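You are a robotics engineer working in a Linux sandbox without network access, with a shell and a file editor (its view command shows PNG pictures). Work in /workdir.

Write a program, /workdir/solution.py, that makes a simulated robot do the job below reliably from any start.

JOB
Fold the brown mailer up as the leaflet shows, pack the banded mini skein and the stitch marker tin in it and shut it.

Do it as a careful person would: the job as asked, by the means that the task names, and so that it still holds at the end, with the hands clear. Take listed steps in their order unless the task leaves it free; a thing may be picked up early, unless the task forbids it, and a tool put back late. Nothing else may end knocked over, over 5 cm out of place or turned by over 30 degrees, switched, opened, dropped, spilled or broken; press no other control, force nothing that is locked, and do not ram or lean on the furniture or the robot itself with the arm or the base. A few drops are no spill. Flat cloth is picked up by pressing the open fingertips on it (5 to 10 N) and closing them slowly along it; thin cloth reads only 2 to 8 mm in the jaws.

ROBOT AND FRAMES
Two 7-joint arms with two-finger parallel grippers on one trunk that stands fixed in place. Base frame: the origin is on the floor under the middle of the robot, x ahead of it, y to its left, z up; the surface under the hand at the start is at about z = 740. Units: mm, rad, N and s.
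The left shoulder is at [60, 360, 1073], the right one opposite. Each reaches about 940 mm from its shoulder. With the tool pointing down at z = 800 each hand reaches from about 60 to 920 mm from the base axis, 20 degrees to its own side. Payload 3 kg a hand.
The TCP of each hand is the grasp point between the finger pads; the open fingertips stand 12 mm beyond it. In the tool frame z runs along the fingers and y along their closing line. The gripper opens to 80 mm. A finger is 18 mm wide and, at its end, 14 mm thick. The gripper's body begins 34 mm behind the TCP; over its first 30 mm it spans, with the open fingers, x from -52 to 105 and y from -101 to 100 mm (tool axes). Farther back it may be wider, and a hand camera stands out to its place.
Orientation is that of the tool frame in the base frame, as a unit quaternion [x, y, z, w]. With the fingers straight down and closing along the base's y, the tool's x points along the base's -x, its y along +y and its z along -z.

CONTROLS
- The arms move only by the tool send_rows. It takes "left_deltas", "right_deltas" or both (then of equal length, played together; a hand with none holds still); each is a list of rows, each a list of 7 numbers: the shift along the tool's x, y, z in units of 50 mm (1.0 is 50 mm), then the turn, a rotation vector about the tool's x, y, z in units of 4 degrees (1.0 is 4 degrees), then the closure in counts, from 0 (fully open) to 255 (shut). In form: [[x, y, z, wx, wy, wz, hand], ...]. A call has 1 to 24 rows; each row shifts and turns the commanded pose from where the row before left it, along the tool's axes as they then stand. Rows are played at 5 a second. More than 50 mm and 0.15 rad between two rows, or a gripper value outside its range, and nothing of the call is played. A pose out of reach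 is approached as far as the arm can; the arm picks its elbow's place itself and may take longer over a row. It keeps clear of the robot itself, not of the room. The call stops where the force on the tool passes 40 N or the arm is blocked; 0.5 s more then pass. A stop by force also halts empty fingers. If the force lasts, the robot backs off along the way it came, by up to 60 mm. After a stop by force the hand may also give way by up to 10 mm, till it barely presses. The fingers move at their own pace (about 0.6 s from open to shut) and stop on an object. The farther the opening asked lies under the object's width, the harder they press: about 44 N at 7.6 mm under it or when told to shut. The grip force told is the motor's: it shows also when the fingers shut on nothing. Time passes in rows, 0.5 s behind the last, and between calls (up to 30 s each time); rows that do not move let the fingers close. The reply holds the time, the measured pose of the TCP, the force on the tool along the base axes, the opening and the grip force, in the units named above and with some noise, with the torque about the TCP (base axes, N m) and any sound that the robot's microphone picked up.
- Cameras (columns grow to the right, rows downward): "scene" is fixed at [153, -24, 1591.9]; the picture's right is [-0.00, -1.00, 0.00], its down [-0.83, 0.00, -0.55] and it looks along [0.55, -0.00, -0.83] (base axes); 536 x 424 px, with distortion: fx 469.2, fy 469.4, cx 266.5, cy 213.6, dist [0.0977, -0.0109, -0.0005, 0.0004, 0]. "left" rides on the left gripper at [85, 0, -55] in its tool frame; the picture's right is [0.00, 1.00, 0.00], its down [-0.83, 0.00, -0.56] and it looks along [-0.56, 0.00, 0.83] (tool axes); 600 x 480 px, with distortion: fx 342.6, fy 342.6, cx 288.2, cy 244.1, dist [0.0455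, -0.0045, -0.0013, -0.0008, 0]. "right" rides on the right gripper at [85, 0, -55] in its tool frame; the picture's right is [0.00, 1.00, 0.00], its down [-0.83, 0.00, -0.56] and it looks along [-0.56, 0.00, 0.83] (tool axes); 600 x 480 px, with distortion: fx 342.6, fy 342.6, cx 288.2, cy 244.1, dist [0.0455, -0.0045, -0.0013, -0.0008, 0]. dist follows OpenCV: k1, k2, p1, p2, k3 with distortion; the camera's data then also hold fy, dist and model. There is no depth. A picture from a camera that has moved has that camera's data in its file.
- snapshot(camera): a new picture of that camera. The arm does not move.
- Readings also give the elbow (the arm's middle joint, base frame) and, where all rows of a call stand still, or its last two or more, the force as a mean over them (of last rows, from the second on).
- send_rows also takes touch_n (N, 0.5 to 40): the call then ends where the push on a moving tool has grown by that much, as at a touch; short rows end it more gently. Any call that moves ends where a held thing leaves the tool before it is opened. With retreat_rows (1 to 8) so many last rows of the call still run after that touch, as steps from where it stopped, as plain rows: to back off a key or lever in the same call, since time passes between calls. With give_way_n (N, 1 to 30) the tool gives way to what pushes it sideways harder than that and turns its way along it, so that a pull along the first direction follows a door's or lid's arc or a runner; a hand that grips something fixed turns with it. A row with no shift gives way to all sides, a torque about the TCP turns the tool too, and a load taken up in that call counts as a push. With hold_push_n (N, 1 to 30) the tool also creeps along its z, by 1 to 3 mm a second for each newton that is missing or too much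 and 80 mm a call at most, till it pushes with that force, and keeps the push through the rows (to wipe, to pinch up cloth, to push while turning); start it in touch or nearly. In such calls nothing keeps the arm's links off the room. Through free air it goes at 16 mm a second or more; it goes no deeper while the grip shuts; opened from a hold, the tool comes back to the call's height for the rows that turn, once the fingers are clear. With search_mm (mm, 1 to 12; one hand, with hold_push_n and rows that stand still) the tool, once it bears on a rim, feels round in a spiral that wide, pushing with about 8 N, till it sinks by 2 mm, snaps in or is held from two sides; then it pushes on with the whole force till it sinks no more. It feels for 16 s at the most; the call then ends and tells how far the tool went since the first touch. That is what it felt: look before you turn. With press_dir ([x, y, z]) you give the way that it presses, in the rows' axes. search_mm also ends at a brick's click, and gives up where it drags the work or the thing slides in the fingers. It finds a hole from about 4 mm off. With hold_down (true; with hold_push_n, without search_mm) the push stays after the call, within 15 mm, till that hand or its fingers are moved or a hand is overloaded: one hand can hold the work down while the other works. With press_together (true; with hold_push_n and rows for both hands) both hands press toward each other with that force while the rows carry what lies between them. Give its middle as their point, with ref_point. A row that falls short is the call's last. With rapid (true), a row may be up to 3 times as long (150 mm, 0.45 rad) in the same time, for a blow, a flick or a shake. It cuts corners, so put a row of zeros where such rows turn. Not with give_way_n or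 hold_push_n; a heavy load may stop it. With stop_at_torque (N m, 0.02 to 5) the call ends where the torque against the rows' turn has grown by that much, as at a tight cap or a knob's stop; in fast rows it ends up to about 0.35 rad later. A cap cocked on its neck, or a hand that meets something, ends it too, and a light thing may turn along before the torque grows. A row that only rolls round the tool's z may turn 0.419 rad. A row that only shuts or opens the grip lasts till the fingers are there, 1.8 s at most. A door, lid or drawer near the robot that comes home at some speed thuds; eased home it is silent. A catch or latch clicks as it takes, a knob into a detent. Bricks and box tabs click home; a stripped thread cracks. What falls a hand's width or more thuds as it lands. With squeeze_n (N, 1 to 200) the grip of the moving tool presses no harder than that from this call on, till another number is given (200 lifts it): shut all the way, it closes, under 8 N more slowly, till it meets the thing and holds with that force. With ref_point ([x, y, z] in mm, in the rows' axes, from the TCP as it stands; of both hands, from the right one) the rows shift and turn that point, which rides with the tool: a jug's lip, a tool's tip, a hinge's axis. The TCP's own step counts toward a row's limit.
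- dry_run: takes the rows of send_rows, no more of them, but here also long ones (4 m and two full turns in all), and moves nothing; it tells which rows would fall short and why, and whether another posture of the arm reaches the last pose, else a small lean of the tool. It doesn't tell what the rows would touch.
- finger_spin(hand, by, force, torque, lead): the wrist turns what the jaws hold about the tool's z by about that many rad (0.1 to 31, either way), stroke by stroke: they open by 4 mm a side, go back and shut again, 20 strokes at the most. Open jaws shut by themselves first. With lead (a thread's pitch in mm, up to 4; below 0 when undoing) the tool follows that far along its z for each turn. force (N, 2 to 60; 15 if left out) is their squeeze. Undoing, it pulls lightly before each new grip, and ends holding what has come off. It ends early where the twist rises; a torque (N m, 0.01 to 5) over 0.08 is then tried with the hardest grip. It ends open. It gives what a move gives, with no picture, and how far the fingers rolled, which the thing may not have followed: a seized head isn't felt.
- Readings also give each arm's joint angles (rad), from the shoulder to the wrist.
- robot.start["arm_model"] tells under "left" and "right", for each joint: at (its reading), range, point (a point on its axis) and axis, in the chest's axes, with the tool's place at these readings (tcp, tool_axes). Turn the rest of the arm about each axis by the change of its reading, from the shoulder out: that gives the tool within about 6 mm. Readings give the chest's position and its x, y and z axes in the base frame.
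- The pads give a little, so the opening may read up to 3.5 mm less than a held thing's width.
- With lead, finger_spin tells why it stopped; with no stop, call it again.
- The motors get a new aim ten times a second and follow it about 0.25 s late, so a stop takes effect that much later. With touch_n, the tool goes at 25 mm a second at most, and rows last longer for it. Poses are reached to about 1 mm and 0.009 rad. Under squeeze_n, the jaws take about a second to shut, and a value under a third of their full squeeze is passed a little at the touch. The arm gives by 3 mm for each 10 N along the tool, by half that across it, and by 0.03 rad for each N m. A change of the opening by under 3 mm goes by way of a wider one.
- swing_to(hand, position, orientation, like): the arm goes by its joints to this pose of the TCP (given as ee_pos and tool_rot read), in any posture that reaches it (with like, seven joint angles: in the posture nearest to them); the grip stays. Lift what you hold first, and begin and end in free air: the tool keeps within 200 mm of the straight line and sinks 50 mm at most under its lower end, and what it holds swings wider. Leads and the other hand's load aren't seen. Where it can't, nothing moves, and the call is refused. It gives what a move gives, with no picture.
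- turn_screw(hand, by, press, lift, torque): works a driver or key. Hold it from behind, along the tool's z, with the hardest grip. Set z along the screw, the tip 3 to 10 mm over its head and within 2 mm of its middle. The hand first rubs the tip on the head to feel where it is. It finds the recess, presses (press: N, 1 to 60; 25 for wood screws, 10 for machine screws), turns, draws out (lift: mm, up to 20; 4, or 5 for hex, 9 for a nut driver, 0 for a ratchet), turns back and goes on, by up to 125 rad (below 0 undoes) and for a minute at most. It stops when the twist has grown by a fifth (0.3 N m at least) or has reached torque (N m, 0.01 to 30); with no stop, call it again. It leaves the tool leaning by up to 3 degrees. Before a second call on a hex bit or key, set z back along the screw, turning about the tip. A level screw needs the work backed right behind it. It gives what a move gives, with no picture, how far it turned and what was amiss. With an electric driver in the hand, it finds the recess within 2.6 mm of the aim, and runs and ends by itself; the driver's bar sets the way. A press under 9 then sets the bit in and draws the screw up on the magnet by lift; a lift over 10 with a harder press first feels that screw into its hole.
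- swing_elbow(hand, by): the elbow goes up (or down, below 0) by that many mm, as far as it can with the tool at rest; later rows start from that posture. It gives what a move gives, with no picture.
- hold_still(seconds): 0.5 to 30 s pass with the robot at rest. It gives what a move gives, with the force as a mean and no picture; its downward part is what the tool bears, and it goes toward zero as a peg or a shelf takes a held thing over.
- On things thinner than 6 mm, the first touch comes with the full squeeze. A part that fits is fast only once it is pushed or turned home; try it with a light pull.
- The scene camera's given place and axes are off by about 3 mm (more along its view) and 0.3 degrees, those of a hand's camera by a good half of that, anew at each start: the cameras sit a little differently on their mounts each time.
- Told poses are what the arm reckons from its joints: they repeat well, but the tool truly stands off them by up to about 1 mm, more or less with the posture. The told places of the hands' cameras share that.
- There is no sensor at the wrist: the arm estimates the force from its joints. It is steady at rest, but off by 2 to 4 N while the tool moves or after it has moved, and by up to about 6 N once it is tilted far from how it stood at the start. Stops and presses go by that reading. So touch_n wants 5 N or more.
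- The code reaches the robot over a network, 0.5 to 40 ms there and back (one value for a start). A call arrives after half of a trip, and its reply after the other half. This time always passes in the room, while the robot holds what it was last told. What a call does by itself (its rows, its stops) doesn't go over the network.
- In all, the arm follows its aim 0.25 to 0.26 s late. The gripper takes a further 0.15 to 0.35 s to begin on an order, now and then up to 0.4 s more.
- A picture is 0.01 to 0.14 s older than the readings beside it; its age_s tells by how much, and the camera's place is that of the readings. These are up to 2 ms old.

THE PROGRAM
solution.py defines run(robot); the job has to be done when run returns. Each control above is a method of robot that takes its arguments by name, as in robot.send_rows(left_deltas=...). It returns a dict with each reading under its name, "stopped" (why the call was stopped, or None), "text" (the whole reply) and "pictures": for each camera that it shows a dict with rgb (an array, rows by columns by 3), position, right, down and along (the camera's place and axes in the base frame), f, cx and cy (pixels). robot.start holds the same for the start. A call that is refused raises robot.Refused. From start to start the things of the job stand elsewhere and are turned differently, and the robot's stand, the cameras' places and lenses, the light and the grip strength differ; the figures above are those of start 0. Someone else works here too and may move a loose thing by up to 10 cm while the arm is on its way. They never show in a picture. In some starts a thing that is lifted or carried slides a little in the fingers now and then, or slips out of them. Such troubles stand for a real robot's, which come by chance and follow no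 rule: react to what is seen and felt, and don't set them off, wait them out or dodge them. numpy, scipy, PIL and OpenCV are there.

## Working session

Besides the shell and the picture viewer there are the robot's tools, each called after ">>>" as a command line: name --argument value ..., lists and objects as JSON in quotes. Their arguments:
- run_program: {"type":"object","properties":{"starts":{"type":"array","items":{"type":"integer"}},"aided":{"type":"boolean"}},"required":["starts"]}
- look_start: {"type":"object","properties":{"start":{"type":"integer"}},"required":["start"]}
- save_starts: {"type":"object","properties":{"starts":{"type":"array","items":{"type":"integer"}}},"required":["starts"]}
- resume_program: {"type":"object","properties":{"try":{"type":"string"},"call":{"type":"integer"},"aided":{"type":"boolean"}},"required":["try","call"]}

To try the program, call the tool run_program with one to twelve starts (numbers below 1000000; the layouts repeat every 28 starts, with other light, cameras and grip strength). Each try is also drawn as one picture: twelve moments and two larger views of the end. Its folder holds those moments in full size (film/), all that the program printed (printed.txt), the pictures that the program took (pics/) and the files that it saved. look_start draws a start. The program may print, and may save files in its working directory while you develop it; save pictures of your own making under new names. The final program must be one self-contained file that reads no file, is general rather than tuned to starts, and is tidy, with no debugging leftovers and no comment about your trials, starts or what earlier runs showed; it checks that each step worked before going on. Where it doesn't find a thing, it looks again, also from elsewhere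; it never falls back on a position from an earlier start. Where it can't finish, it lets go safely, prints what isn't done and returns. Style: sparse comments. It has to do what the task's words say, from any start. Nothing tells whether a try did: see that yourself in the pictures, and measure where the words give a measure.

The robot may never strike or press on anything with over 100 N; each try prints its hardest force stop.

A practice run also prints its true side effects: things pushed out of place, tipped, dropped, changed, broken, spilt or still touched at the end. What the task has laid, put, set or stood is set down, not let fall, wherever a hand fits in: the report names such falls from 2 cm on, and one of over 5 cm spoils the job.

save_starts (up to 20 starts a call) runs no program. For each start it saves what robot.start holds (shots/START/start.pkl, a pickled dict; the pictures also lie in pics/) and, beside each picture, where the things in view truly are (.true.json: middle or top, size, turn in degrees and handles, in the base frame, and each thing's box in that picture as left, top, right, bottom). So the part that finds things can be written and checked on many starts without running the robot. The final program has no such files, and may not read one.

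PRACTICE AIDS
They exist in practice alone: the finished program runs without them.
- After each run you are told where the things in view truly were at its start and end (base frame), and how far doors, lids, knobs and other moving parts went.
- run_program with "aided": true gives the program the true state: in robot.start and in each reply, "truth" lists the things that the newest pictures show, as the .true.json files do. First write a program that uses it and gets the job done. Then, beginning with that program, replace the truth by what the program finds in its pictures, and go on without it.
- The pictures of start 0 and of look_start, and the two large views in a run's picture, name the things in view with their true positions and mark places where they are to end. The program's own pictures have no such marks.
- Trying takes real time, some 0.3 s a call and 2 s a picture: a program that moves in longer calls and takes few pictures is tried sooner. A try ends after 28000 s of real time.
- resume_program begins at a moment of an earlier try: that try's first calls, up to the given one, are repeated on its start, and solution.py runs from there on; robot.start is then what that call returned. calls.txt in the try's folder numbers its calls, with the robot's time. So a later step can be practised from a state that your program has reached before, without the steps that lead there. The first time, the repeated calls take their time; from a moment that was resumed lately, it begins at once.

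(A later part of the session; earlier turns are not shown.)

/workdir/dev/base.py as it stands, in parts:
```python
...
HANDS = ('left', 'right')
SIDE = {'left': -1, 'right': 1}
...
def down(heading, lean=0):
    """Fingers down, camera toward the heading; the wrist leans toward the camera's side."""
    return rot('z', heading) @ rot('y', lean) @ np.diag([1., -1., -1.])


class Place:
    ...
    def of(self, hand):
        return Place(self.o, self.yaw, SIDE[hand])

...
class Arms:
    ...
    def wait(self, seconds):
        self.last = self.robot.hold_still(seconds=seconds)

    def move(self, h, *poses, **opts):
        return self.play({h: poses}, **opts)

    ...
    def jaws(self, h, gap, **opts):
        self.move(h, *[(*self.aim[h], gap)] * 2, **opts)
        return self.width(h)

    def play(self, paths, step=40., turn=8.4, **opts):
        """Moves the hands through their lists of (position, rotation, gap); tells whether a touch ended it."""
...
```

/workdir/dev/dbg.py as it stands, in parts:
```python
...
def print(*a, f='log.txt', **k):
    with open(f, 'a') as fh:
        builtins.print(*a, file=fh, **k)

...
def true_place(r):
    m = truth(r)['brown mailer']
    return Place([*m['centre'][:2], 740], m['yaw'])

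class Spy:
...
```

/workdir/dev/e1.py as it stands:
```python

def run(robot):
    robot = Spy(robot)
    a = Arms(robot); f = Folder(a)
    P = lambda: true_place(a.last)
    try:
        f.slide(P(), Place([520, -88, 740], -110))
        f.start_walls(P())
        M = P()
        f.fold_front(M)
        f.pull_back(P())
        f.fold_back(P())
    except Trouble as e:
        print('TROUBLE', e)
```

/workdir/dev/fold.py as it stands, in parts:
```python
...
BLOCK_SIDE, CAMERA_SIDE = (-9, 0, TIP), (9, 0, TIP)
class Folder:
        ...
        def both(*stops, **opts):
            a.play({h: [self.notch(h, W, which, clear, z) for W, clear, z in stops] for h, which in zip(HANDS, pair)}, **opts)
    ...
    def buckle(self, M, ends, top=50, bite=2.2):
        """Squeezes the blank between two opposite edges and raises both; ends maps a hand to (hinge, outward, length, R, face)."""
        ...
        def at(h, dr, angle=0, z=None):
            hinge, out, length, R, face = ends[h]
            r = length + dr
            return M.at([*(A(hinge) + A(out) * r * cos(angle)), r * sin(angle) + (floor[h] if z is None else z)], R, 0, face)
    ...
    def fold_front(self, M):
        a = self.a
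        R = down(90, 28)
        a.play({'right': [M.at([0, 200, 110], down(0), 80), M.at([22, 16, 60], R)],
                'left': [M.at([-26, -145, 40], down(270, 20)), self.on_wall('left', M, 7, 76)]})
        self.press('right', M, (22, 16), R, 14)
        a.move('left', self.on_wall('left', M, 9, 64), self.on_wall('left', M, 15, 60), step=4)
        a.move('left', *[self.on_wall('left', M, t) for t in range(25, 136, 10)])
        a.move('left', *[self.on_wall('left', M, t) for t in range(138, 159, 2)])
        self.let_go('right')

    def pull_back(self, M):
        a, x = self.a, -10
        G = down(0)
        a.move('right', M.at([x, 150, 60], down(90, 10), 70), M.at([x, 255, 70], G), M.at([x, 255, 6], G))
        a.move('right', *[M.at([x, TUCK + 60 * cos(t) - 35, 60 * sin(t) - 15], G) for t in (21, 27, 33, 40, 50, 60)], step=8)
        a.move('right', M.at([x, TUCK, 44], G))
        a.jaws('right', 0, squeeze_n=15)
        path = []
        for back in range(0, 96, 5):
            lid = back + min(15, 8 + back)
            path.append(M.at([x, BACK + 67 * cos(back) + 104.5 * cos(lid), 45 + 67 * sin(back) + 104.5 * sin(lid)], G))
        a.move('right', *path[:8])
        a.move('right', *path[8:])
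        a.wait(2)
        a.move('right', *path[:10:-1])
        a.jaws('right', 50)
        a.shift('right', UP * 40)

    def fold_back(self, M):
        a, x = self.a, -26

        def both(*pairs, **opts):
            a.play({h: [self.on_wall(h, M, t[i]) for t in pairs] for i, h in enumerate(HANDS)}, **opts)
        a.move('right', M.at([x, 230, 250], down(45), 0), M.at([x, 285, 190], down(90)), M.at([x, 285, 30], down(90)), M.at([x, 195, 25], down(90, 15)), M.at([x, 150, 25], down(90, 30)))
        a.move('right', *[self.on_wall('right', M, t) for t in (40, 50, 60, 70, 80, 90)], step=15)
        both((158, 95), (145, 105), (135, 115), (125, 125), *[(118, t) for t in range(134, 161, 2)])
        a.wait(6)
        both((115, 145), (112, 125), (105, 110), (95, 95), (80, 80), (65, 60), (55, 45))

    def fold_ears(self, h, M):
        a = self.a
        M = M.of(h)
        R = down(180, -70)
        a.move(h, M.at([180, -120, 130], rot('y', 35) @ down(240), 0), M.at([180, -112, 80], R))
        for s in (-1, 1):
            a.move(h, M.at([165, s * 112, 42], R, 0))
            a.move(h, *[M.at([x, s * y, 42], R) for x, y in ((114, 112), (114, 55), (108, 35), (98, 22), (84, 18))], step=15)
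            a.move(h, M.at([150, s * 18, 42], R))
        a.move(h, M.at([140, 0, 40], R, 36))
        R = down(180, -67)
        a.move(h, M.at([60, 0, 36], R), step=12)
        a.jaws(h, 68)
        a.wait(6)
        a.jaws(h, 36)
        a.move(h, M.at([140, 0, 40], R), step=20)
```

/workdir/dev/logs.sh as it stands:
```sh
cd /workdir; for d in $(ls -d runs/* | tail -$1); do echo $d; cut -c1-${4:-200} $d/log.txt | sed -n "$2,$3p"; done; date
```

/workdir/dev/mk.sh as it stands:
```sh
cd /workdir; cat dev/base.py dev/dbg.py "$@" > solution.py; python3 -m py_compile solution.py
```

```bash
cd /workdir; sh dev/logs.sh 1 21 50
```

```text
runs/030_start55
21 46s fold_front l(-25 -24 36.0)F(-1 -5 2)w0.0 F=133 | 521 -89 741 y-110 t0 
22 49s fold_front l(-24 -16 26.3)F(-4 -6 15)w0.0 F=150 lfe=-35 rfe=-35 | 521 -89 741 y-110 t0 
23 50s let_go r(22 16 27.6)F(1 -2 1)w80.0 F=152 lfe=-40 rfe=-40 | 521 -89 741 y-110 t0 
24 54s pull_back r(-10 255 5.9)F(-0 -0 -0)w69.9 F=153 tuck=20 lfe=-44 rfe=-44 | 521 -89 741 y-110 t0 
25 56s pull_back r(-13 224 38.4)F(-0 4 0)w70.5 F=154 tuck=57 lfe=-47 rfe=-47 | 520 -88 741 y-111 t0 
26 57s pull_back r(-13 227 44.5)F(1 2 0)w70.2 F=154 B=1 lid=4 tuck=47 lfe=-48 rfe=-48 | 520 -88 741 y-111 t0 
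27 63s pull_back r(-14 226 45.0)F(1 -1 3)w2.3 F=154 tuck=89 lfe=-51 rfe=-51 | 520 -88 741 y-111 t0 
28 65s pull_back r(-10 178 162.6)F(-1 -0 -1)w2.6 F=154 B=37 lid=11 tuck=42 lfe=-52 rfe=-52 | 520 -88 742 y-110 t0 
29 68s pull_back r(-11 19 213.4)F(-3 2 2)w2.9 F=154 B=97 lid=7 tuck=-12 lfe=-52 rfe=-52 | 520 -88 741 y-110 t0 right hand out of reach, approached as far as the arm can: row 12 (row 12: the arm would 
TROUBLE out of reach: row 12 (row 12: the arm would meet the other arm; short by 6.0 mm and 0.0 rad)
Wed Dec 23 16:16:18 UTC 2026
```

```bash
cd /workdir; python3 - <<'E'
s=open('dev/fold.py').read()
s=s.replace("range(0, 96, 5)","range(0, 91, 5)")
s=s.replace("range(138, 159, 2)])","range(138, 157, 2)])").replace("both((158, 95)","both((156, 95)")
s=s[:s.index("    def fold_ears")]+'''    def start_sides(self, M):
        a = self.a
        a.play({'left': [M.at([-150, -160, 90], down(250), 0), M.at([-260, -80, 90], down(200))],
                'right': [M.at([200, 190, 60], down(70, 20), 0), M.at([280, 90, 90], down(20))]})
        self.buckle(M, {h: ((SIDE[h] * 167.1, 0), (SIDE[h], 0), 64.5, down(90 - 90 * SIDE[h]), BLOCK_SIDE) for h in HANDS})

    def hold_front(self, h, M, x=30):
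        a, M = self.a, M.of(h)
        a.move(h, M.at([240, -60, 110], down(0), 36), M.at([x, -70, 100], down(0)), M.at([x, -60, 40], down(0)))
        a.move(h, M.at([x, -54, 32], down(0)))
        a.jaws(h, 0, squeeze_n=200)

    def fold_ears(self, h, M):
        a, M = self.a, M.of(h)
        R = down(180, -55)
        a.move(h, M.at([260, -60, 120], down(0), 0), M.at([240, -110, 130], down(270)), M.at([200, -112, 90], down(180, -20)), M.at([160, -112, 45], R))
        for s in (-1, 1):
            a.move(h, M.at([155, s * 112, 36], R, 0))
            a.move(h, *[M.at([x, s * y, 24], R) for x, y in ((122, 112), (122, 55), (118, 35), (112, 20))], step=15)
            a.move(h, M.at([150, s * 20, 36], R))
        a.move(h, M.at([150, 0, 36], R, 80))
        a.move(h, M.at([116, 0, 24], R), step=12)
        a.jaws(h, 30)
        a.move(h, M.at([72, 0, 20], R), step=8)
        a.jaws(h, 58)
        a.wait(5)
        a.jaws(h, 30)
        a.move(h, M.at([140, 0, 30], R), step=20)
'''
open('dev/fold.py','w').write(s)
s=open('dev/e1.py').read()
s=s.replace("        f.fold_back(P())\n","""        f.fold_back(P())
        f.start_sides(P())
        f.hold_front('left', P())
        f.fold_ears('right', P())
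""")
open('dev/e1.py','w').write(s)
E
sh dev/mk.sh dev/fold.py dev/e1.py
```

```text
(no output)
```

>>> run_program --starts '[55]' --aided true

```text
start 55: the program ran to its end; ended at 138 s after 58 calls; force stops 1, the hardest at 44 N; side effects: yarn box front is still touched; yarn box right dust is still touched; yarn box right back ear is still touched; yarn box lid is still touched; picture: runs/031_start55/film.png
truly, at the start (base frame, mm): brown mailer middle [535.0, -109.0, 741.0], turned -112.0 degrees; banded mini skein middle [793.0, 150.0, 752.0], turned 133.0 degrees; brown mailer inside top [539.0, -110.0, 743.0], turned -112.0 degrees; stitch marker tin middle [324.0, -184.0, 749.0], turned -124.0 degrees; brown mailer left inner wall middle [609.0, 77.0, 741.0], turned to 0.0 degrees (shut 90.0, open 0.0); brown mailer left wall top middle [596.0, 43.0, 741.0], turned to 0.0 degrees (shut 90.0, open 0.0); brown mailer left front ear middle [497.0, 29.0, 741.0], turned to -0.0 degrees (shut 90.0, open 0.0); brown mailer left outer wall middle [582.0, 9.0, 741.0], turned to -0.0 degrees (shut 90.0, open 0.0); brown mailer right inner wall middle [461.0, -295.0, 741.0], turned to 0.0 degrees (shut 90.0, open 0.0); brown mailer left back ear middle [657.0, -35.0, 741.0], turned to 0.0 degrees (shut 90.0, open 0.0); brown mailer right back ear middle [573.0, -246.0, 741.0], turned to 0.0 degrees (shut 90.0, open 0.0); brown mailer right wall top middle [475.0, -261.0, 741.0], turned to 0.0 degrees (shut 90.0, open 0.0); brown mailer right outer wall middle [488.0, -227.0, 741.0], turned to -0.0 degrees (shut 90.0, open 0.0); brown mailer right lid wing middle [657.0, -272.0, 741.0], turned to 0.0 degrees (shut 90.0, open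 0.0); brown mailer front wall middle [454.0, -77.0, 741.0], turned to 0.0 degrees (shut 90.0, open 0.0); brown mailer right front ear middle [413.0, -183.0, 741.0], turned to -0.0 degrees (shut 90.0, open 0.0)
truly, at the end (base frame, mm): brown mailer middle [516.0, -82.0, 742.0], turned -115.0 degrees; banded mini skein middle [793.0, 150.0, 752.0], turned 133.0 degrees; brown mailer inside top [519.0, -84.0, 743.0], turned -115.0 degrees; stitch marker tin middle [381.0, -110.0, 749.0], turned -123.0 degrees; brown mailer right back ear middle [507.0, -203.0, 772.0], turned to 10.5 degrees (shut 90.0, open 0.0); brown mailer front wall middle [466.0, -59.0, 775.0], turned to 89.1 degrees (shut 90.0, open 0.0); brown mailer right outer wall middle [462.0, -197.0, 741.0], turned to -0.0 degrees (shut 90.0, open 0.0); brown mailer right wall top middle [447.0, -231.0, 742.0], turned to 0.8 degrees (shut 90.0, open 0.0); brown mailer right lid wing middle [521.0, -202.0, 857.0], turned to -4.2 degrees (shut 90.0, open 0.0); brown mailer left front ear middle [508.0, 46.0, 773.0], turned to -15.0 degrees (shut 90.0, open 0.0); brown mailer right inner wall middle [432.0, -262.0, 752.0], turned to 17.9 degrees (shut 90.0, open 0.0); brown mailer right front ear middle [432.0, -164.0, 774.0], turned to 32.4 degrees (shut 90.0, open 0.0); brown mailer back wall middle [559.0, -102.0, 774.0], turned to 101.7 degrees (shut 90.0, open 0.0); brown mailer left outer wall middle [569.0, 33.0, 742.0], turned to 0.0 degrees (shut 90.0, open 0.0); brown mailer lid middle [564.0, -104.0, 858.0], turned to -26.1 degrees (shut 90.0, open 0.0); brown mailer left back ear middle [611.0, -1.0, 774.0], turned to -11.2 degrees (shut 90.0, open 0.0)
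truly, parts that move: brown mailer left inner wall turns from 90 (shut) to 0 (open) degrees: 0 at the start, 0 to 14.8 on the way, 14 at the end; brown mailer left wall top turns from 90 (shut) to 0 (open) degrees: 0 at the start, -0.2 to 0.1 on the way, 0.1 at the end; brown mailer left front ear turns from 90 (shut) to 0 (open) degrees: -0 at the start, -30.4 to 0.2 on the way, -15 at the end; brown mailer left outer wall turns from 90 (shut) to 0 (open) degrees: -0 at the start, -0 to 0.2 on the way, 0 at the end; brown mailer right inner wall turns from 90 (shut) to 0 (open) degrees: 0 at the start, 0 to 44.8 on the way, 17.9 at the end; brown mailer left back ear turns from 90 (shut) to 0 (open) degrees: 0 at the start, -27.8 to 0.3 on the way, -11.2 at the end; brown mailer right back ear turns from 90 (shut) to 0 (open) degrees: 0 at the start, -27.8 to 10.5 on the way, 10.5 at the end; brown mailer right wall top turns from 90 (shut) to 0 (open) degrees: 0 at the start, -0.3 to 5.6 on the way, 0.8 at the end
```

```bash
cd /workdir; sh dev/logs.sh 1 29 80 230
```

```text
runs/031_start55
29 67s pull_back r(-12 26 214.7)F(-3 -0 2)w2.9 F=149 B=94 lid=7 tuck=-9 lfe=-30 rfe=-30 | 524 -90 741 y-111 t0 
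30 70s pull_back F=149 B=94 lid=7 tuck=-10 lfe=-30 rfe=-30 | 524 -90 741 y-111 t0 
31 72s pull_back r(-12 128 199.3)F(-0 0 4)w2.6 F=149 B=61 lid=5 tuck=24 lfe=-30 rfe=-30 | 524 -90 741 y-111 t0 
32 74s pull_back r(-12 128 199.4)F(-2 0 0)w50.2 F=149 B=58 lid=2 tuck=19 lfe=-30 rfe=-30 | 524 -90 741 y-111 t0 
33 75s pull_back r(-13 127 238.1)F(2 -1 0)w50.2 F=149 B=44 tuck=16 lfe=-30 rfe=-30 | 524 -90 741 y-111 t0 
34 80s fold_back r(-26 150 25.0)F(1 -1 2)w0.0 F=148 B=53 lid=1 tuck=16 lfe=-30 rfe=-30 | 524 -90 741 y-111 t0 
35 82s fold_back r(-26 63 53.3)F(1 1 2)w0.0 F=148 B=89 lid=1 tuck=16 lfe=-30 rfe=-30 | 524 -90 741 y-111 t0 
36 86s both l(-25 -38 43.7)F(1 -4 -5)w0.0 r(-26 21 30.2)F(6 3 29)w0.0 F=117 B=143 lid=-28 tuck=15 lfe=-15 lbe=-11 rfe=-15 rbe=-11 | 524 -89 741 y-111 t0 
37 92s fold_back F=117 B=148 lid=-37 tuck=15 lfe=-15 lbe=-28 rfe=-15 rbe=-28 | 524 -89 741 y-111 t0 
38 94s both l(-26 -95 45.1)F(1 0 -0)w0.0 r(-24 108 37.3)F(0 -2 2)w0.0 F=89 B=83 lid=-16 tuck=15 lfe=-15 lbe=-11 rfe=-15 rbe=-11 | 522 -88 741 y-111 t0 
39 98s start_sides l(-261 -81 89.9)F(0 -2 -2)w0.0 r(280 89 90.1)F(0 -2 -0)w0.0 lfe=-15 lbe=-11 rfe=-15 rbe=-11 | 522 -88 741 y-111 t0 
40 100s buckle l(-248 -1 3.7)F(-3 -1 -0)w0.0 r(248 -1 3.9)F(0 -0 1)w0.0 lfe=-15 lbe=-11 rfe=-15 rbe=-11 | 522 -88 741 y-111 t0 
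41 102s buckle l(-248 -1 0.1)F(-5 -2 -0)w0.0 lfe=-15 lbe=-11 rfe=-15 rbe=-11 | 522 -88 741 y-111 t0 touch
42 104s buckle r(247 0 0.2)F(-0 -2 0)w0.0 lfe=-15 lbe=-11 rfe=-15 rbe=-11 | 522 -88 741 y-111 t0 touch
43 106s buckle l(-243 -1 0.1)F(-4 -1 1)w0.0 r(243 0 0.4)F(1 -2 -1)w0.0 lfe=-15 lbe=-11 rfe=-15 rbe=-11 | 522 -88 741 y-111 t0 
44 107s buckle l(-241 -1 0.4)F(-9 -2 -1)w0.0 r(241 0 0.3)F(8 -1 2)w0.0 lfe=-15 lbe=-11 rfe=-15 rbe=-11 | 522 -87 741 y-111 t0 
45 111s buckle l(-243 -2 5.8)F(-2 -1 0)w0.0 lfe=-15 lbe=-11 rfe=-15 rbe=-11 li=14 | 524 -85 741 y-111 t0 
46 114s buckle l(-239 -5 6.8)F(-14 -2 -0)w0.0 lfe=-15 lbe=-11 rfe=-15 rbe=-11 li=14 | 522 -89 741 y-112 t0 
47 117s buckle r(218 4 51.1)F(12 -4 11)w0.0 lfe=-15 lbe=-11 rfe=-15 rbe=-11 li=15 rt=6 ri=45 | 522 -89 742 y-112 t0 
48 118s buckle l(-249 -1 6.1)F(1 -2 -0)w0.0 r(242 -0 39.4)F(1 -2 2)w0.0 lfe=-15 lbe=-11 rfe=-15 rbe=-11 li=14 ri=18 | 522 -89 742 y-111 t0 
49 121s hold_front l(-29 -61 40.1)F(-1 0 -0)w36.0 F=89 B=82 lid=-16 lfe=-15 lbe=-11 rfe=-15 rbe=-11 ri=18 | 522 -89 742 y-111 t0 
50 121s hold_front l(-30 -55 31.8)F(-2 1 1)w36.0 F=89 B=82 lid=-16 lfe=-15 lbe=-11 rfe=-15 rbe=-11 ri=18 | 522 -89 742 y-111 t0 
51 123s hold_front l(-29 -54 31.9)F(-2 1 1)w2.6 F=90 B=81 lid=-16 lfe=-15 lbe=-11 rfe=-15 rbe=-11 ri=18 | 522 -88 742 y-111 t0 
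52 128s fold_ears r(204 -112 93.1)F(1 -1 1)w0.0 F=90 B=78 lid=-16 lfe=-15 lbe=-11 rfe=-15 ri=18 | 522 -88 742 y-111 t0 
53 130s fold_ears r(160 -111 44.5)F(1 -2 1)w0.0 F=90 B=77 lid=-16 lfe=-15 lbe=-11 rfe=-15 ri=18 | 522 -88 742 y-111 t0 
54 131s fold_ears r(155 -112 35.9)F(0 -1 0)w0.0 F=90 B=76 lid=-16 lfe=-15 lbe=-11 rfe=-15 ri=18 | 522 -88 742 y-111 t0 
55 133s fold_ears r(113 -22 23.4)F(1 -4 0)w0.0 F=90 B=76 lfe=-15 lbe=-11 rfe=70 rbe=-11 ri=18 | 523 -87 742 y-110 t0 
56 134s fold_ears r(150 -20 35.3)F(1 -2 1)w0.0 F=90 B=76 lfe=-15 lbe=-11 rfe=32 rbe=-11 ri=18 | 522 -87 742 y-111 t0 
57 135s fold_ears r(155 112 36.5)F(2 -2 0)w0.0 F=90 B=75 lfe=-15 lbe=-11 rfe=32 rbe=-11 ri=18 | 522 -87 742 y-111 t0 
58 138s fold_ears r(124 56 34.2)F(3 1 6)w0.0 F=89 B=102 lid=-26 lfe=-15 lbe=-11 rfe=32 rbe=10 ri=18 rw=-4 | 516 -82 742 y-115 t0 stopped in row 11 (right hand): the force on the tool passed its limit at 44 N (the readings are from
TROUBLE stopped in row 11 (right hand): the force on the tool passed its limit at 44 N (the readings are from after the stop); the commanded pose is now the measured one
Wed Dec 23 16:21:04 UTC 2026
```

```bash
cd /workdir; python3 - <<'E'
s=open('dev/fold.py').read()
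s=s[:s.index("    def hold_front")]+'''    def hold_front(self, h, M, x=30):
        a, M = self.a, M.of(h)
        a.move(h, M.at([x, -110, 110], down(0), 36), M.at([x, -62, 90], down(0)), M.at([x, -60, 40], down(0)))
        a.move(h, M.at([x, -54, 28], down(0)))
        a.jaws(h, 0, squeeze_n=200)

    def drop_front(self, h, M):
        a, M = self.a, M.of(h)
        a.jaws(h, 30)
        a.move(h, M.at([30, -58, 100], down(0)), M.at([200, -90, 120], down(0)))

    def fold_ears(self, h, M):
        a, M = self.a, M.of(h)
        R = down(180, -55)
        way = [M.at([240, -80, 130], down(0), 56), M.at([240, -80, 130], down(270)), M.at([220, -20, 100], down(180, -20)), M.at([160, 20, 45], R)]
        a.move(h, *way, M.at([155, 46, 22], R))
        a.move(h, *[M.at([x, y, 18], R) for x, y in ((124, 46), (124, 14), (120, -6), (114, -20))], step=12)
        a.move(h, M.at([124, 0, 18], R), M.at([155, 0, 22], R), M.at([158, -100, 22], R, 0))
        a.move(h, *[M.at([x, -y, 18], R) for x, y in ((124, 100), (124, 55), (120, 35), (114, 22))], step=12)
        a.move(h, M.at([150, -20, 22], R))
        a.move(h, M.at([150, 0, 22], R, 80))
        a.move(h, M.at([118, 0, 18], R), step=12)
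        a.jaws(h, 30)
        a.move(h, M.at([72, 0, 18], R), step=8)
        a.jaws(h, 58)
        a.wait(5)
        a.jaws(h, 30)
        a.move(h, M.at([140, 0, 22], R), step=20)
        a.move(h, *way[::-1])
'''
open('dev/fold.py','w').write(s)
E
cat > dev/e2.py <<'E'

def run(robot):
    robot = Spy(robot)
    a = Arms(robot); f = Folder(a)
    P = lambda: true_place(a.last)
    try:
        M = P()
        a.move('right', M.at([-26, 170, 35], down(90, 35)), M.at([200, 190, 60], down(70, 20), 0), M.at([280, 60, 100], down(0)))
        a.move('left', M.at([-26, -130, 100], down(250, 10)))
        f.hold_front('left', P())
        f.fold_ears('right', P())
        f.drop_front('left', P())
        f.hold_front('right', P())
        f.fold_ears('left', P())
        f.drop_front('right', P())
    except Trouble as e:
        print('TROUBLE', e)
E
sh dev/mk.sh dev/fold.py dev/e2.py
```

```text
(no output)
```

>>> resume_program --try "runs/031_start55" --call 38 --aided true

```text
start 55: the program ran to its end; ended at 196 s after 44 calls; force stops 0; side effects: none; picture: runs/032_start55/film.png
truly, at the start (base frame, mm): brown mailer middle [535.0, -109.0, 741.0], turned -112.0 degrees; banded mini skein middle [793.0, 150.0, 752.0], turned 133.0 degrees; brown mailer inside top [539.0, -110.0, 743.0], turned -112.0 degrees; stitch marker tin middle [324.0, -184.0, 749.0], turned -124.0 degrees; brown mailer left inner wall middle [609.0, 77.0, 741.0], turned to 0.0 degrees (shut 90.0, open 0.0); brown mailer left wall top middle [596.0, 43.0, 741.0], turned to 0.0 degrees (shut 90.0, open 0.0); brown mailer left front ear middle [497.0, 29.0, 741.0], turned to -0.0 degrees (shut 90.0, open 0.0); brown mailer left outer wall middle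 [582.0, 9.0, 741.0], turned to -0.0 degrees (shut 90.0, open 0.0); brown mailer right inner wall middle [461.0, -295.0, 741.0], turned to 0.0 degrees (shut 90.0, open 0.0); brown mailer left back ear middle [657.0, -35.0, 741.0], turned to 0.0 degrees (shut 90.0, open 0.0); brown mailer right back ear middle [573.0, -246.0, 741.0], turned to 0.0 degrees (shut 90.0, open 0.0); brown mailer right wall top middle [475.0, -261.0, 741.0], turned to 0.0 degrees (shut 90.0, open 0.0); brown mailer right outer wall middle [488.0, -227.0, 741.0], turned to -0.0 degrees (shut 90.0, open 0.0); brown mailer right lid wing middle [657.0, -272.0, 741.0], turned to 0.0 degrees (shut 90.0, open 0.0); brown mailer front wall middle [454.0, -77.0, 741.0], turned to 0.0 degrees (shut 90.0, open 0.0); brown mailer right front ear middle [413.0, -183.0, 741.0], turned to -0.0 degrees (shut 90.0, open 0.0)
truly, at the end (base frame, mm): brown mailer middle [523.0, -89.0, 741.0], turned -111.0 degrees; banded mini skein middle [793.0, 150.0, 752.0], turned 133.0 degrees; brown mailer inside top [526.0, -90.0, 743.0], turned -111.0 degrees; stitch marker tin middle [314.0, -180.0, 749.0], turned -125.0 degrees; brown mailer right inner wall middle [450.0, -275.0, 742.0], turned to 0.1 degrees (shut 90.0, open 0.0); brown mailer right front ear middle [462.0, -161.0, 774.0], turned to 92.5 degrees (shut 90.0, open 0.0); brown mailer right wall top middle [463.0, -242.0, 742.0], turned to 0.2 degrees (shut 90.0, open 0.0); brown mailer left inner wall middle [595.0, 98.0, 742.0], turned to -0.0 degrees (shut 90.0, open 0.0); brown mailer right outer wall middle [477.0, -207.0, 742.0], turned to 0.0 degrees (shut 90.0, open 0.0); brown mailer left wall top middle [582.0, 64.0, 742.0], turned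 to -0.0 degrees (shut 90.0, open 0.0); brown mailer left front ear middle [526.0, 5.0, 774.0], turned to 93.7 degrees (shut 90.0, open 0.0); brown mailer right back ear middle [529.0, -191.0, 780.0], turned to 83.1 degrees (shut 90.0, open 0.0); brown mailer left outer wall middle [568.0, 30.0, 742.0], turned to 0.1 degrees (shut 90.0, open 0.0); brown mailer left back ear middle [596.0, -17.0, 780.0], turned to 82.4 degrees (shut 90.0, open 0.0); brown mailer right lid wing middle [586.0, -228.0, 846.0], turned to 0.1 degrees (shut 90.0, open 0.0); brown mailer front wall middle [472.0, -69.0, 775.0], turned to 89.6 degrees (shut 90.0, open 0.0)
truly, parts that move: brown mailer left inner wall turns from 90 (shut) to 0 (open) degrees: 0 at the start, 0 to 0 on the way, -0 at the end; brown mailer left wall top turns from 90 (shut) to 0 (open) degrees: 0 at the start, 0 to 0 on the way, -0 at the end; brown mailer left front ear turns from 90 (shut) to 0 (open) degrees: -0 at the start, -30.4 to 160.7 on the way, 93.7 at the end; brown mailer left outer wall turns from 90 (shut) to 0 (open) degrees: -0 at the start, -0 to 0.2 on the way, 0.1 at the end; brown mailer right inner wall turns from 90 (shut) to 0 (open) degrees: 0 at the start, 0 to 0.2 on the way, 0.1 at the end; brown mailer left back ear turns from 90 (shut) to 0 (open) degrees: 0 at the start, -27.8 to 143.1 on the way, 82.4 at the end; brown mailer right back ear turns from 90 (shut) to 0 (open) degrees: 0 at the start, -27.8 to 142.9 on the way, 83.1 at the end; brown mailer right wall top turns from 90 (shut) to 0 (open) degrees: 0 at the start, 0 to 0.2 on the way, 0.2 at the end
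```

```bash
cd /workdir; sh dev/logs.sh 1 5 80 230
```

```text
runs/032_start55
5 105s hold_front l(-30 -54 27.1)F(-1 -1 1)w2.6 F=90 B=82 lid=-16 lfe=-15 lbe=-11 rfe=-15 | 522 -88 742 y-111 t0 
6 110s fold_ears r(223 -31 105.8)F(1 -2 0)w56.3 F=90 B=78 lid=-16 lfe=-15 lbe=-11 rfe=-15 rbe=-11 | 522 -88 742 y-111 t0 
7 113s fold_ears r(155 46 22.1)F(3 -2 3)w56.3 F=90 B=77 lfe=-15 lbe=-11 rfe=-15 rbe=-11 | 522 -88 742 y-111 t0 
8 115s fold_ears r(113 -19 18.1)F(2 -1 -0)w56.3 F=90 B=93 lid=-16 lfe=-15 lbe=-11 rfe=-23 rbe=68 | 521 -88 742 y-111 t0 
9 117s fold_ears r(158 -100 22.4)F(2 -3 1)w35.4 F=90 B=81 lid=-16 lfe=-15 lbe=-11 rfe=-15 rbe=31 | 522 -88 742 y-111 t0 
10 120s fold_ears r(115 -25 18.1)F(3 -5 1)w0.0 F=90 B=79 lfe=-15 lbe=-11 rfe=66 rbe=31 | 523 -87 742 y-110 t0 
11 121s fold_ears r(149 -20 22.2)F(-0 -4 2)w0.0 F=90 B=78 lfe=-15 lbe=-11 rfe=31 rbe=31 | 522 -88 742 y-111 t0 
12 122s fold_ears r(150 -0 22.1)F(1 -3 1)w80.0 F=90 B=78 lfe=-15 lbe=-11 rfe=31 rbe=31 | 522 -88 742 y-111 t0 
13 123s fold_ears r(118 -2 18.1)F(5 -2 2)w80.0 F=90 B=78 lfe=-15 lbe=-11 rfe=33 rbe=41 | 522 -88 742 y-110 t0 
14 127s fold_ears r(119 -3 18.4)F(4 -2 3)w30.4 F=90 B=78 lfe=-15 lbe=-11 rfe=59 rbe=62 | 523 -87 742 y-110 t0 
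15 129s fold_ears r(75 -2 17.7)F(4 -1 2)w30.2 F=90 B=77 lfe=-15 lbe=-11 rfe=135 rbe=126 | 523 -86 742 y-110 t0 
16 130s fold_ears r(71 0 17.9)F(2 -1 2)w58.0 F=90 B=66 lfe=-15 lbe=-11 rfe=158 rbe=143 | 522 -88 742 y-111 t0 
17 136s fold_ears F=90 B=66 lfe=-15 lbe=-11 rfe=158 rbe=142 | 522 -88 742 y-111 t0 
18 139s fold_ears r(72 0 18.1)F(1 -1 0)w29.9 F=90 B=66 lfe=-15 lbe=-11 rfe=135 rbe=126 | 522 -88 742 y-111 t0 
19 140s fold_ears r(140 -0 22.5)F(0 -3 1)w29.9 F=90 B=66 lfe=-15 lbe=-11 rfe=93 rbe=83 | 522 -88 742 y-111 t0 
20 146s fold_ears r(240 -80 130.3)F(1 -1 0)w56.0 F=90 B=68 lid=-16 lfe=-15 lbe=-11 rfe=93 rbe=83 | 522 -88 742 y-111 t0 
21 147s fold_ears r(240 -81 130.2)F(-0 0 1)w56.0 F=90 B=68 lid=-16 lfe=-15 lbe=-11 rfe=93 rbe=83 | 522 -88 741 y-111 t0 
22 148s drop_front l(-30 -54 27.2)F(1 0 -0)w30.7 F=89 B=68 lid=-16 lfe=-15 lbe=-11 rfe=93 rbe=83 | 522 -88 741 y-111 t0 
23 150s drop_front l(-200 -91 119.0)F(1 1 -1)w30.7 F=89 lfe=-15 lbe=-11 rfe=93 rbe=83 | 522 -88 741 y-111 t0 
24 153s hold_front r(29 -60 40.0)F(-1 -1 0)w38.0 F=89 B=68 lid=-16 lfe=-15 rfe=93 rbe=83 | 522 -88 741 y-111 t0 
25 154s hold_front r(30 -54 28.0)F(-0 -1 1)w38.0 F=89 B=68 lid=-16 lfe=-15 rfe=93 rbe=83 | 522 -88 741 y-111 t0 
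26 156s hold_front r(30 -54 28.1)F(-0 -1 1)w2.6 F=90 B=69 lid=-16 lfe=-15 rfe=93 rbe=83 | 522 -88 742 y-111 t0 
27 161s fold_ears l(-220 -20 98.4)F(-3 -0 -0)w56.5 F=90 B=70 lfe=-15 lbe=-11 rfe=93 rbe=83 | 522 -88 742 y-111 t0 
28 163s fold_ears l(-155 44 20.8)F(-1 -2 -0)w56.5 F=90 B=70 lfe=-15 lbe=-11 rfe=93 rbe=83 | 523 -88 742 y-111 t0 
29 165s fold_ears l(-116 -20 17.0)F(-4 2 -1)w56.5 F=90 B=88 lfe=-26 lbe=67 rfe=93 rbe=83 | 522 -89 742 y-111 t0 
30 167s fold_ears l(-159 -101 20.8)F(-2 0 0)w0.0 F=90 B=82 lid=-16 lfe=-15 lbe=31 rfe=93 rbe=83 | 522 -89 742 y-111 t0 
31 170s fold_ears l(-116 -27 16.6)F(-4 -1 -1)w0.0 F=90 B=80 lfe=66 lbe=31 rfe=93 rbe=83 | 523 -90 742 y-112 t0 
32 170s fold_ears l(-151 -21 20.7)F(-1 -2 -0)w0.0 F=90 B=79 lfe=30 lbe=31 rfe=93 rbe=83 | 522 -89 742 y-111 t0 
33 172s fold_ears l(-151 -2 20.2)F(-2 -2 -2)w79.8 F=90 B=78 lfe=30 lbe=31 rfe=93 rbe=83 | 523 -89 742 y-111 t0 
34 173s fold_ears l(-120 -1 17.0)F(-4 2 -1)w79.8 F=90 B=78 lfe=31 lbe=42 rfe=93 rbe=83 | 522 -89 742 y-111 t0 
35 175s fold_ears l(-120 -1 16.9)F(-3 -0 -2)w30.2 F=90 B=80 lfe=59 lbe=63 rfe=93 rbe=83 | 522 -89 742 y-111 t0 
36 176s fold_ears l(-75 -2 16.8)F(-6 -1 -0)w30.2 F=90 B=78 lfe=135 lbe=126 rfe=93 rbe=83 | 522 -90 742 y-112 t0 
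37 178s fold_ears l(-71 -1 17.3)F(-1 -1 -0)w58.0 F=90 B=68 lfe=161 lbe=143 rfe=93 rbe=83 | 523 -88 742 y-111 t0 
38 183s fold_ears F=90 B=67 lfe=160 lbe=142 rfe=92 rbe=83 | 522 -89 742 y-111 t0 
39 185s fold_ears l(-74 -2 16.7)F(-1 -2 -0)w29.9 F=90 B=67 lfe=136 lbe=126 rfe=92 rbe=83 | 523 -89 742 y-111 t0 
40 186s fold_ears l(-141 -1 20.9)F(-2 0 -2)w30.2 F=90 B=67 lfe=94 lbe=82 rfe=92 rbe=83 | 523 -89 742 y-111 t0 
41 191s fold_ears l(-241 -81 127.8)F(-2 1 -0)w56.0 F=90 B=69 lid=-16 lfe=94 lbe=82 rfe=92 rbe=83 | 522 -89 742 y-111 t0 
42 193s fold_ears l(-242 -82 128.5)F(-2 -1 0)w56.0 F=90 B=69 lid=-16 lfe=94 lbe=82 rfe=92 rbe=83 | 523 -89 742 y-111 t0 
43 194s drop_front r(29 -55 28.2)F(-1 -0 2)w30.4 F=90 B=69 lid=-16 lfe=94 lbe=82 rfe=92 rbe=83 | 523 -89 741 y-111 t0 
44 196s drop_front r(200 -90 120.3)F(-2 -1 -0)w30.4 F=90 lfe=94 lbe=82 rfe=92 rbe=83 | 523 -89 741 y-111 t0 
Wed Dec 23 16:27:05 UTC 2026
```

```bash
cd /workdir && cat dev/base.py
```

```text
import numpy as np
import cv2
from scipy.spatial.transform import Rotation as Rot

A = np.array
UP = A([0., 0., 1.])
HANDS = ('left', 'right')
SIDE = {'left': -1, 'right': 1}
OTHER = {'left': 'right', 'right': 'left'}
TIP = 12.0


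class Trouble(Exception):
    pass


def unit(v):
    v = A(v, float)
    return v / np.linalg.norm(v)


def rot(axis, deg):
    return Rot.from_euler(axis, deg, degrees=True).as_matrix()


def sin(deg):
    return np.sin(np.radians(deg))


def cos(deg):
    return np.cos(np.radians(deg))


def wrap(deg):
    return (deg + 180) % 360 - 180


def down(heading, lean=0):
    """Fingers down, camera toward the heading; the wrist leans toward the camera's side."""
    return rot('z', heading) @ rot('y', lean) @ np.diag([1., -1., -1.])


class Place:
    """A frame on the table; with side = -1 its x axis is mirrored."""

    def __init__(self, origin, yaw, side=1):
        self.o, self.yaw, self.side = A(origin, float), yaw, side
        self.R = rot('z', yaw) @ np.diag([side, 1., 1.])

    def of(self, hand):
        return Place(self.o, self.yaw, SIDE[hand])

    def at(self, p, R, gap=None, ref=(0, 0, TIP)):
        """The hand pose that puts the tool point ref at p."""
        tcp = self.o + self.R @ (A(p, float) - R @ A(ref, float))
        return tcp, self.R @ R @ np.diag([1., self.side, 1.]), gap

    def world(self, p):
        return self.o + A(p, float) @ self.R.T

    def local(self, P):
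        return (A(P, float) - self.o) @ self.R


class Arms:
    def __init__(self, robot):
        self.robot = robot
        self.last = robot.start
        self.gap = {h: float(robot.start[h + '_width']) for h in HANDS}
        self.aim = {h: self.pose(h) for h in HANDS}

    def pose(self, h):
        return A(self.last[h + '_ee_pos'], float), Rot.from_quat(self.last[h + '_tool_rot']).as_matrix()

    def point(self, h, ref=(0, 0, TIP)):
        p, R = self.pose(h)
        return p + R @ A(ref, float)

    def force(self, h):
        return A(self.last.get(h + '_mean force', self.last[h + '_wrist_force']), float)

    def width(self, h):
        return self.last[h + '_width']

    def wait(self, seconds):
        self.last = self.robot.hold_still(seconds=seconds)

    def move(self, h, *poses, **opts):
        return self.play({h: poses}, **opts)

    def shift(self, h, by, gap=None, **opts):
        p, R = self.aim[h]
        return self.move(h, (p + by, R, gap), **opts)

    def sync(self, h):
        self.aim[h] = (self.pose(h)[0], self.aim[h][1])

    def jaws(self, h, gap, **opts):
        self.move(h, *[(*self.aim[h], gap)] * 2, **opts)
        return self.width(h)

    def play(self, paths, step=40., turn=8.4, **opts):
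        """Moves the hands through their lists of (position, rotation, gap); tells whether a touch ended it."""
        rows = self.subdivide(paths, step, turn)
        for i in range(0, len(rows), 24):
            part, before = rows[i:i + 24], dict(self.aim)
            deltas = {h + '_deltas': [self.row(h, *r[h]) for r in part] for h in paths}
            self.last = self.robot.send_rows(**deltas, **opts)
            why = self.last['stopped']
            short = [v for k, v in self.last.items() if 'out of reach' in k]
            if why and not short and 'as much as was asked' in why:
                for h in paths:
                    self.aim[h] = self.nearest(h, [before[h]] + [r[h][:2] for r in part])
                return True
            if why or short:
                for h in HANDS if why else paths:
                    self.aim[h] = self.pose(h)
                if why and 'touch_n' in opts and 'force on the tool' in why:
                    return True
                raise Trouble(why or 'out of reach: %s' % short[0])
        return False

    def subdivide(self, paths, step, turn):
        now = {h: (*self.aim[h], self.gap[h]) for h in paths}
        rows = []
        for goals in zip(*paths.values()):
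            legs = {h: (p - now[h][0], Rot.from_matrix(now[h][1].T @ R).as_rotvec(), now[h][2] if g is None else g)
                    for h, (p, R, g) in zip(paths, goals)}
            size = max(max(np.linalg.norm(d) / step, np.degrees(np.linalg.norm(w)) / turn) for d, w, _ in legs.values())
            n = max(1, int(np.ceil(size - 1e-6)))
            rows += [{h: (now[h][0] + d * k / n, now[h][1] @ Rot.from_rotvec(w * k / n).as_matrix(), g)
                      for h, (d, w, g) in legs.items()} for k in range(1, n + 1)]
            now = rows[-1]
        return rows

    def row(self, h, p, R, gap):
        p0, R0 = self.aim[h]
        self.aim[h], self.gap[h] = (p, R), gap
        turn = np.degrees(Rot.from_matrix(R0.T @ R).as_rotvec())
        return [*map(float, R0.T @ (p - p0) / 50), *map(float, turn / 4), int(np.clip(round(255 - gap * 255 / 80), 0, 255))]

    def nearest(self, h, line):
        here, spots = self.pose(h)[0], []
        for (a, _), (b, R) in zip(line, line[1:]):
            t = np.clip((here - a) @ (b - a) / max((b - a) @ (b - a), 1e-9), 0, 1)
            spots.append((a + t * (b - a), R))
        return min(spots, key=lambda s: np.linalg.norm(s[0] - here))
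```

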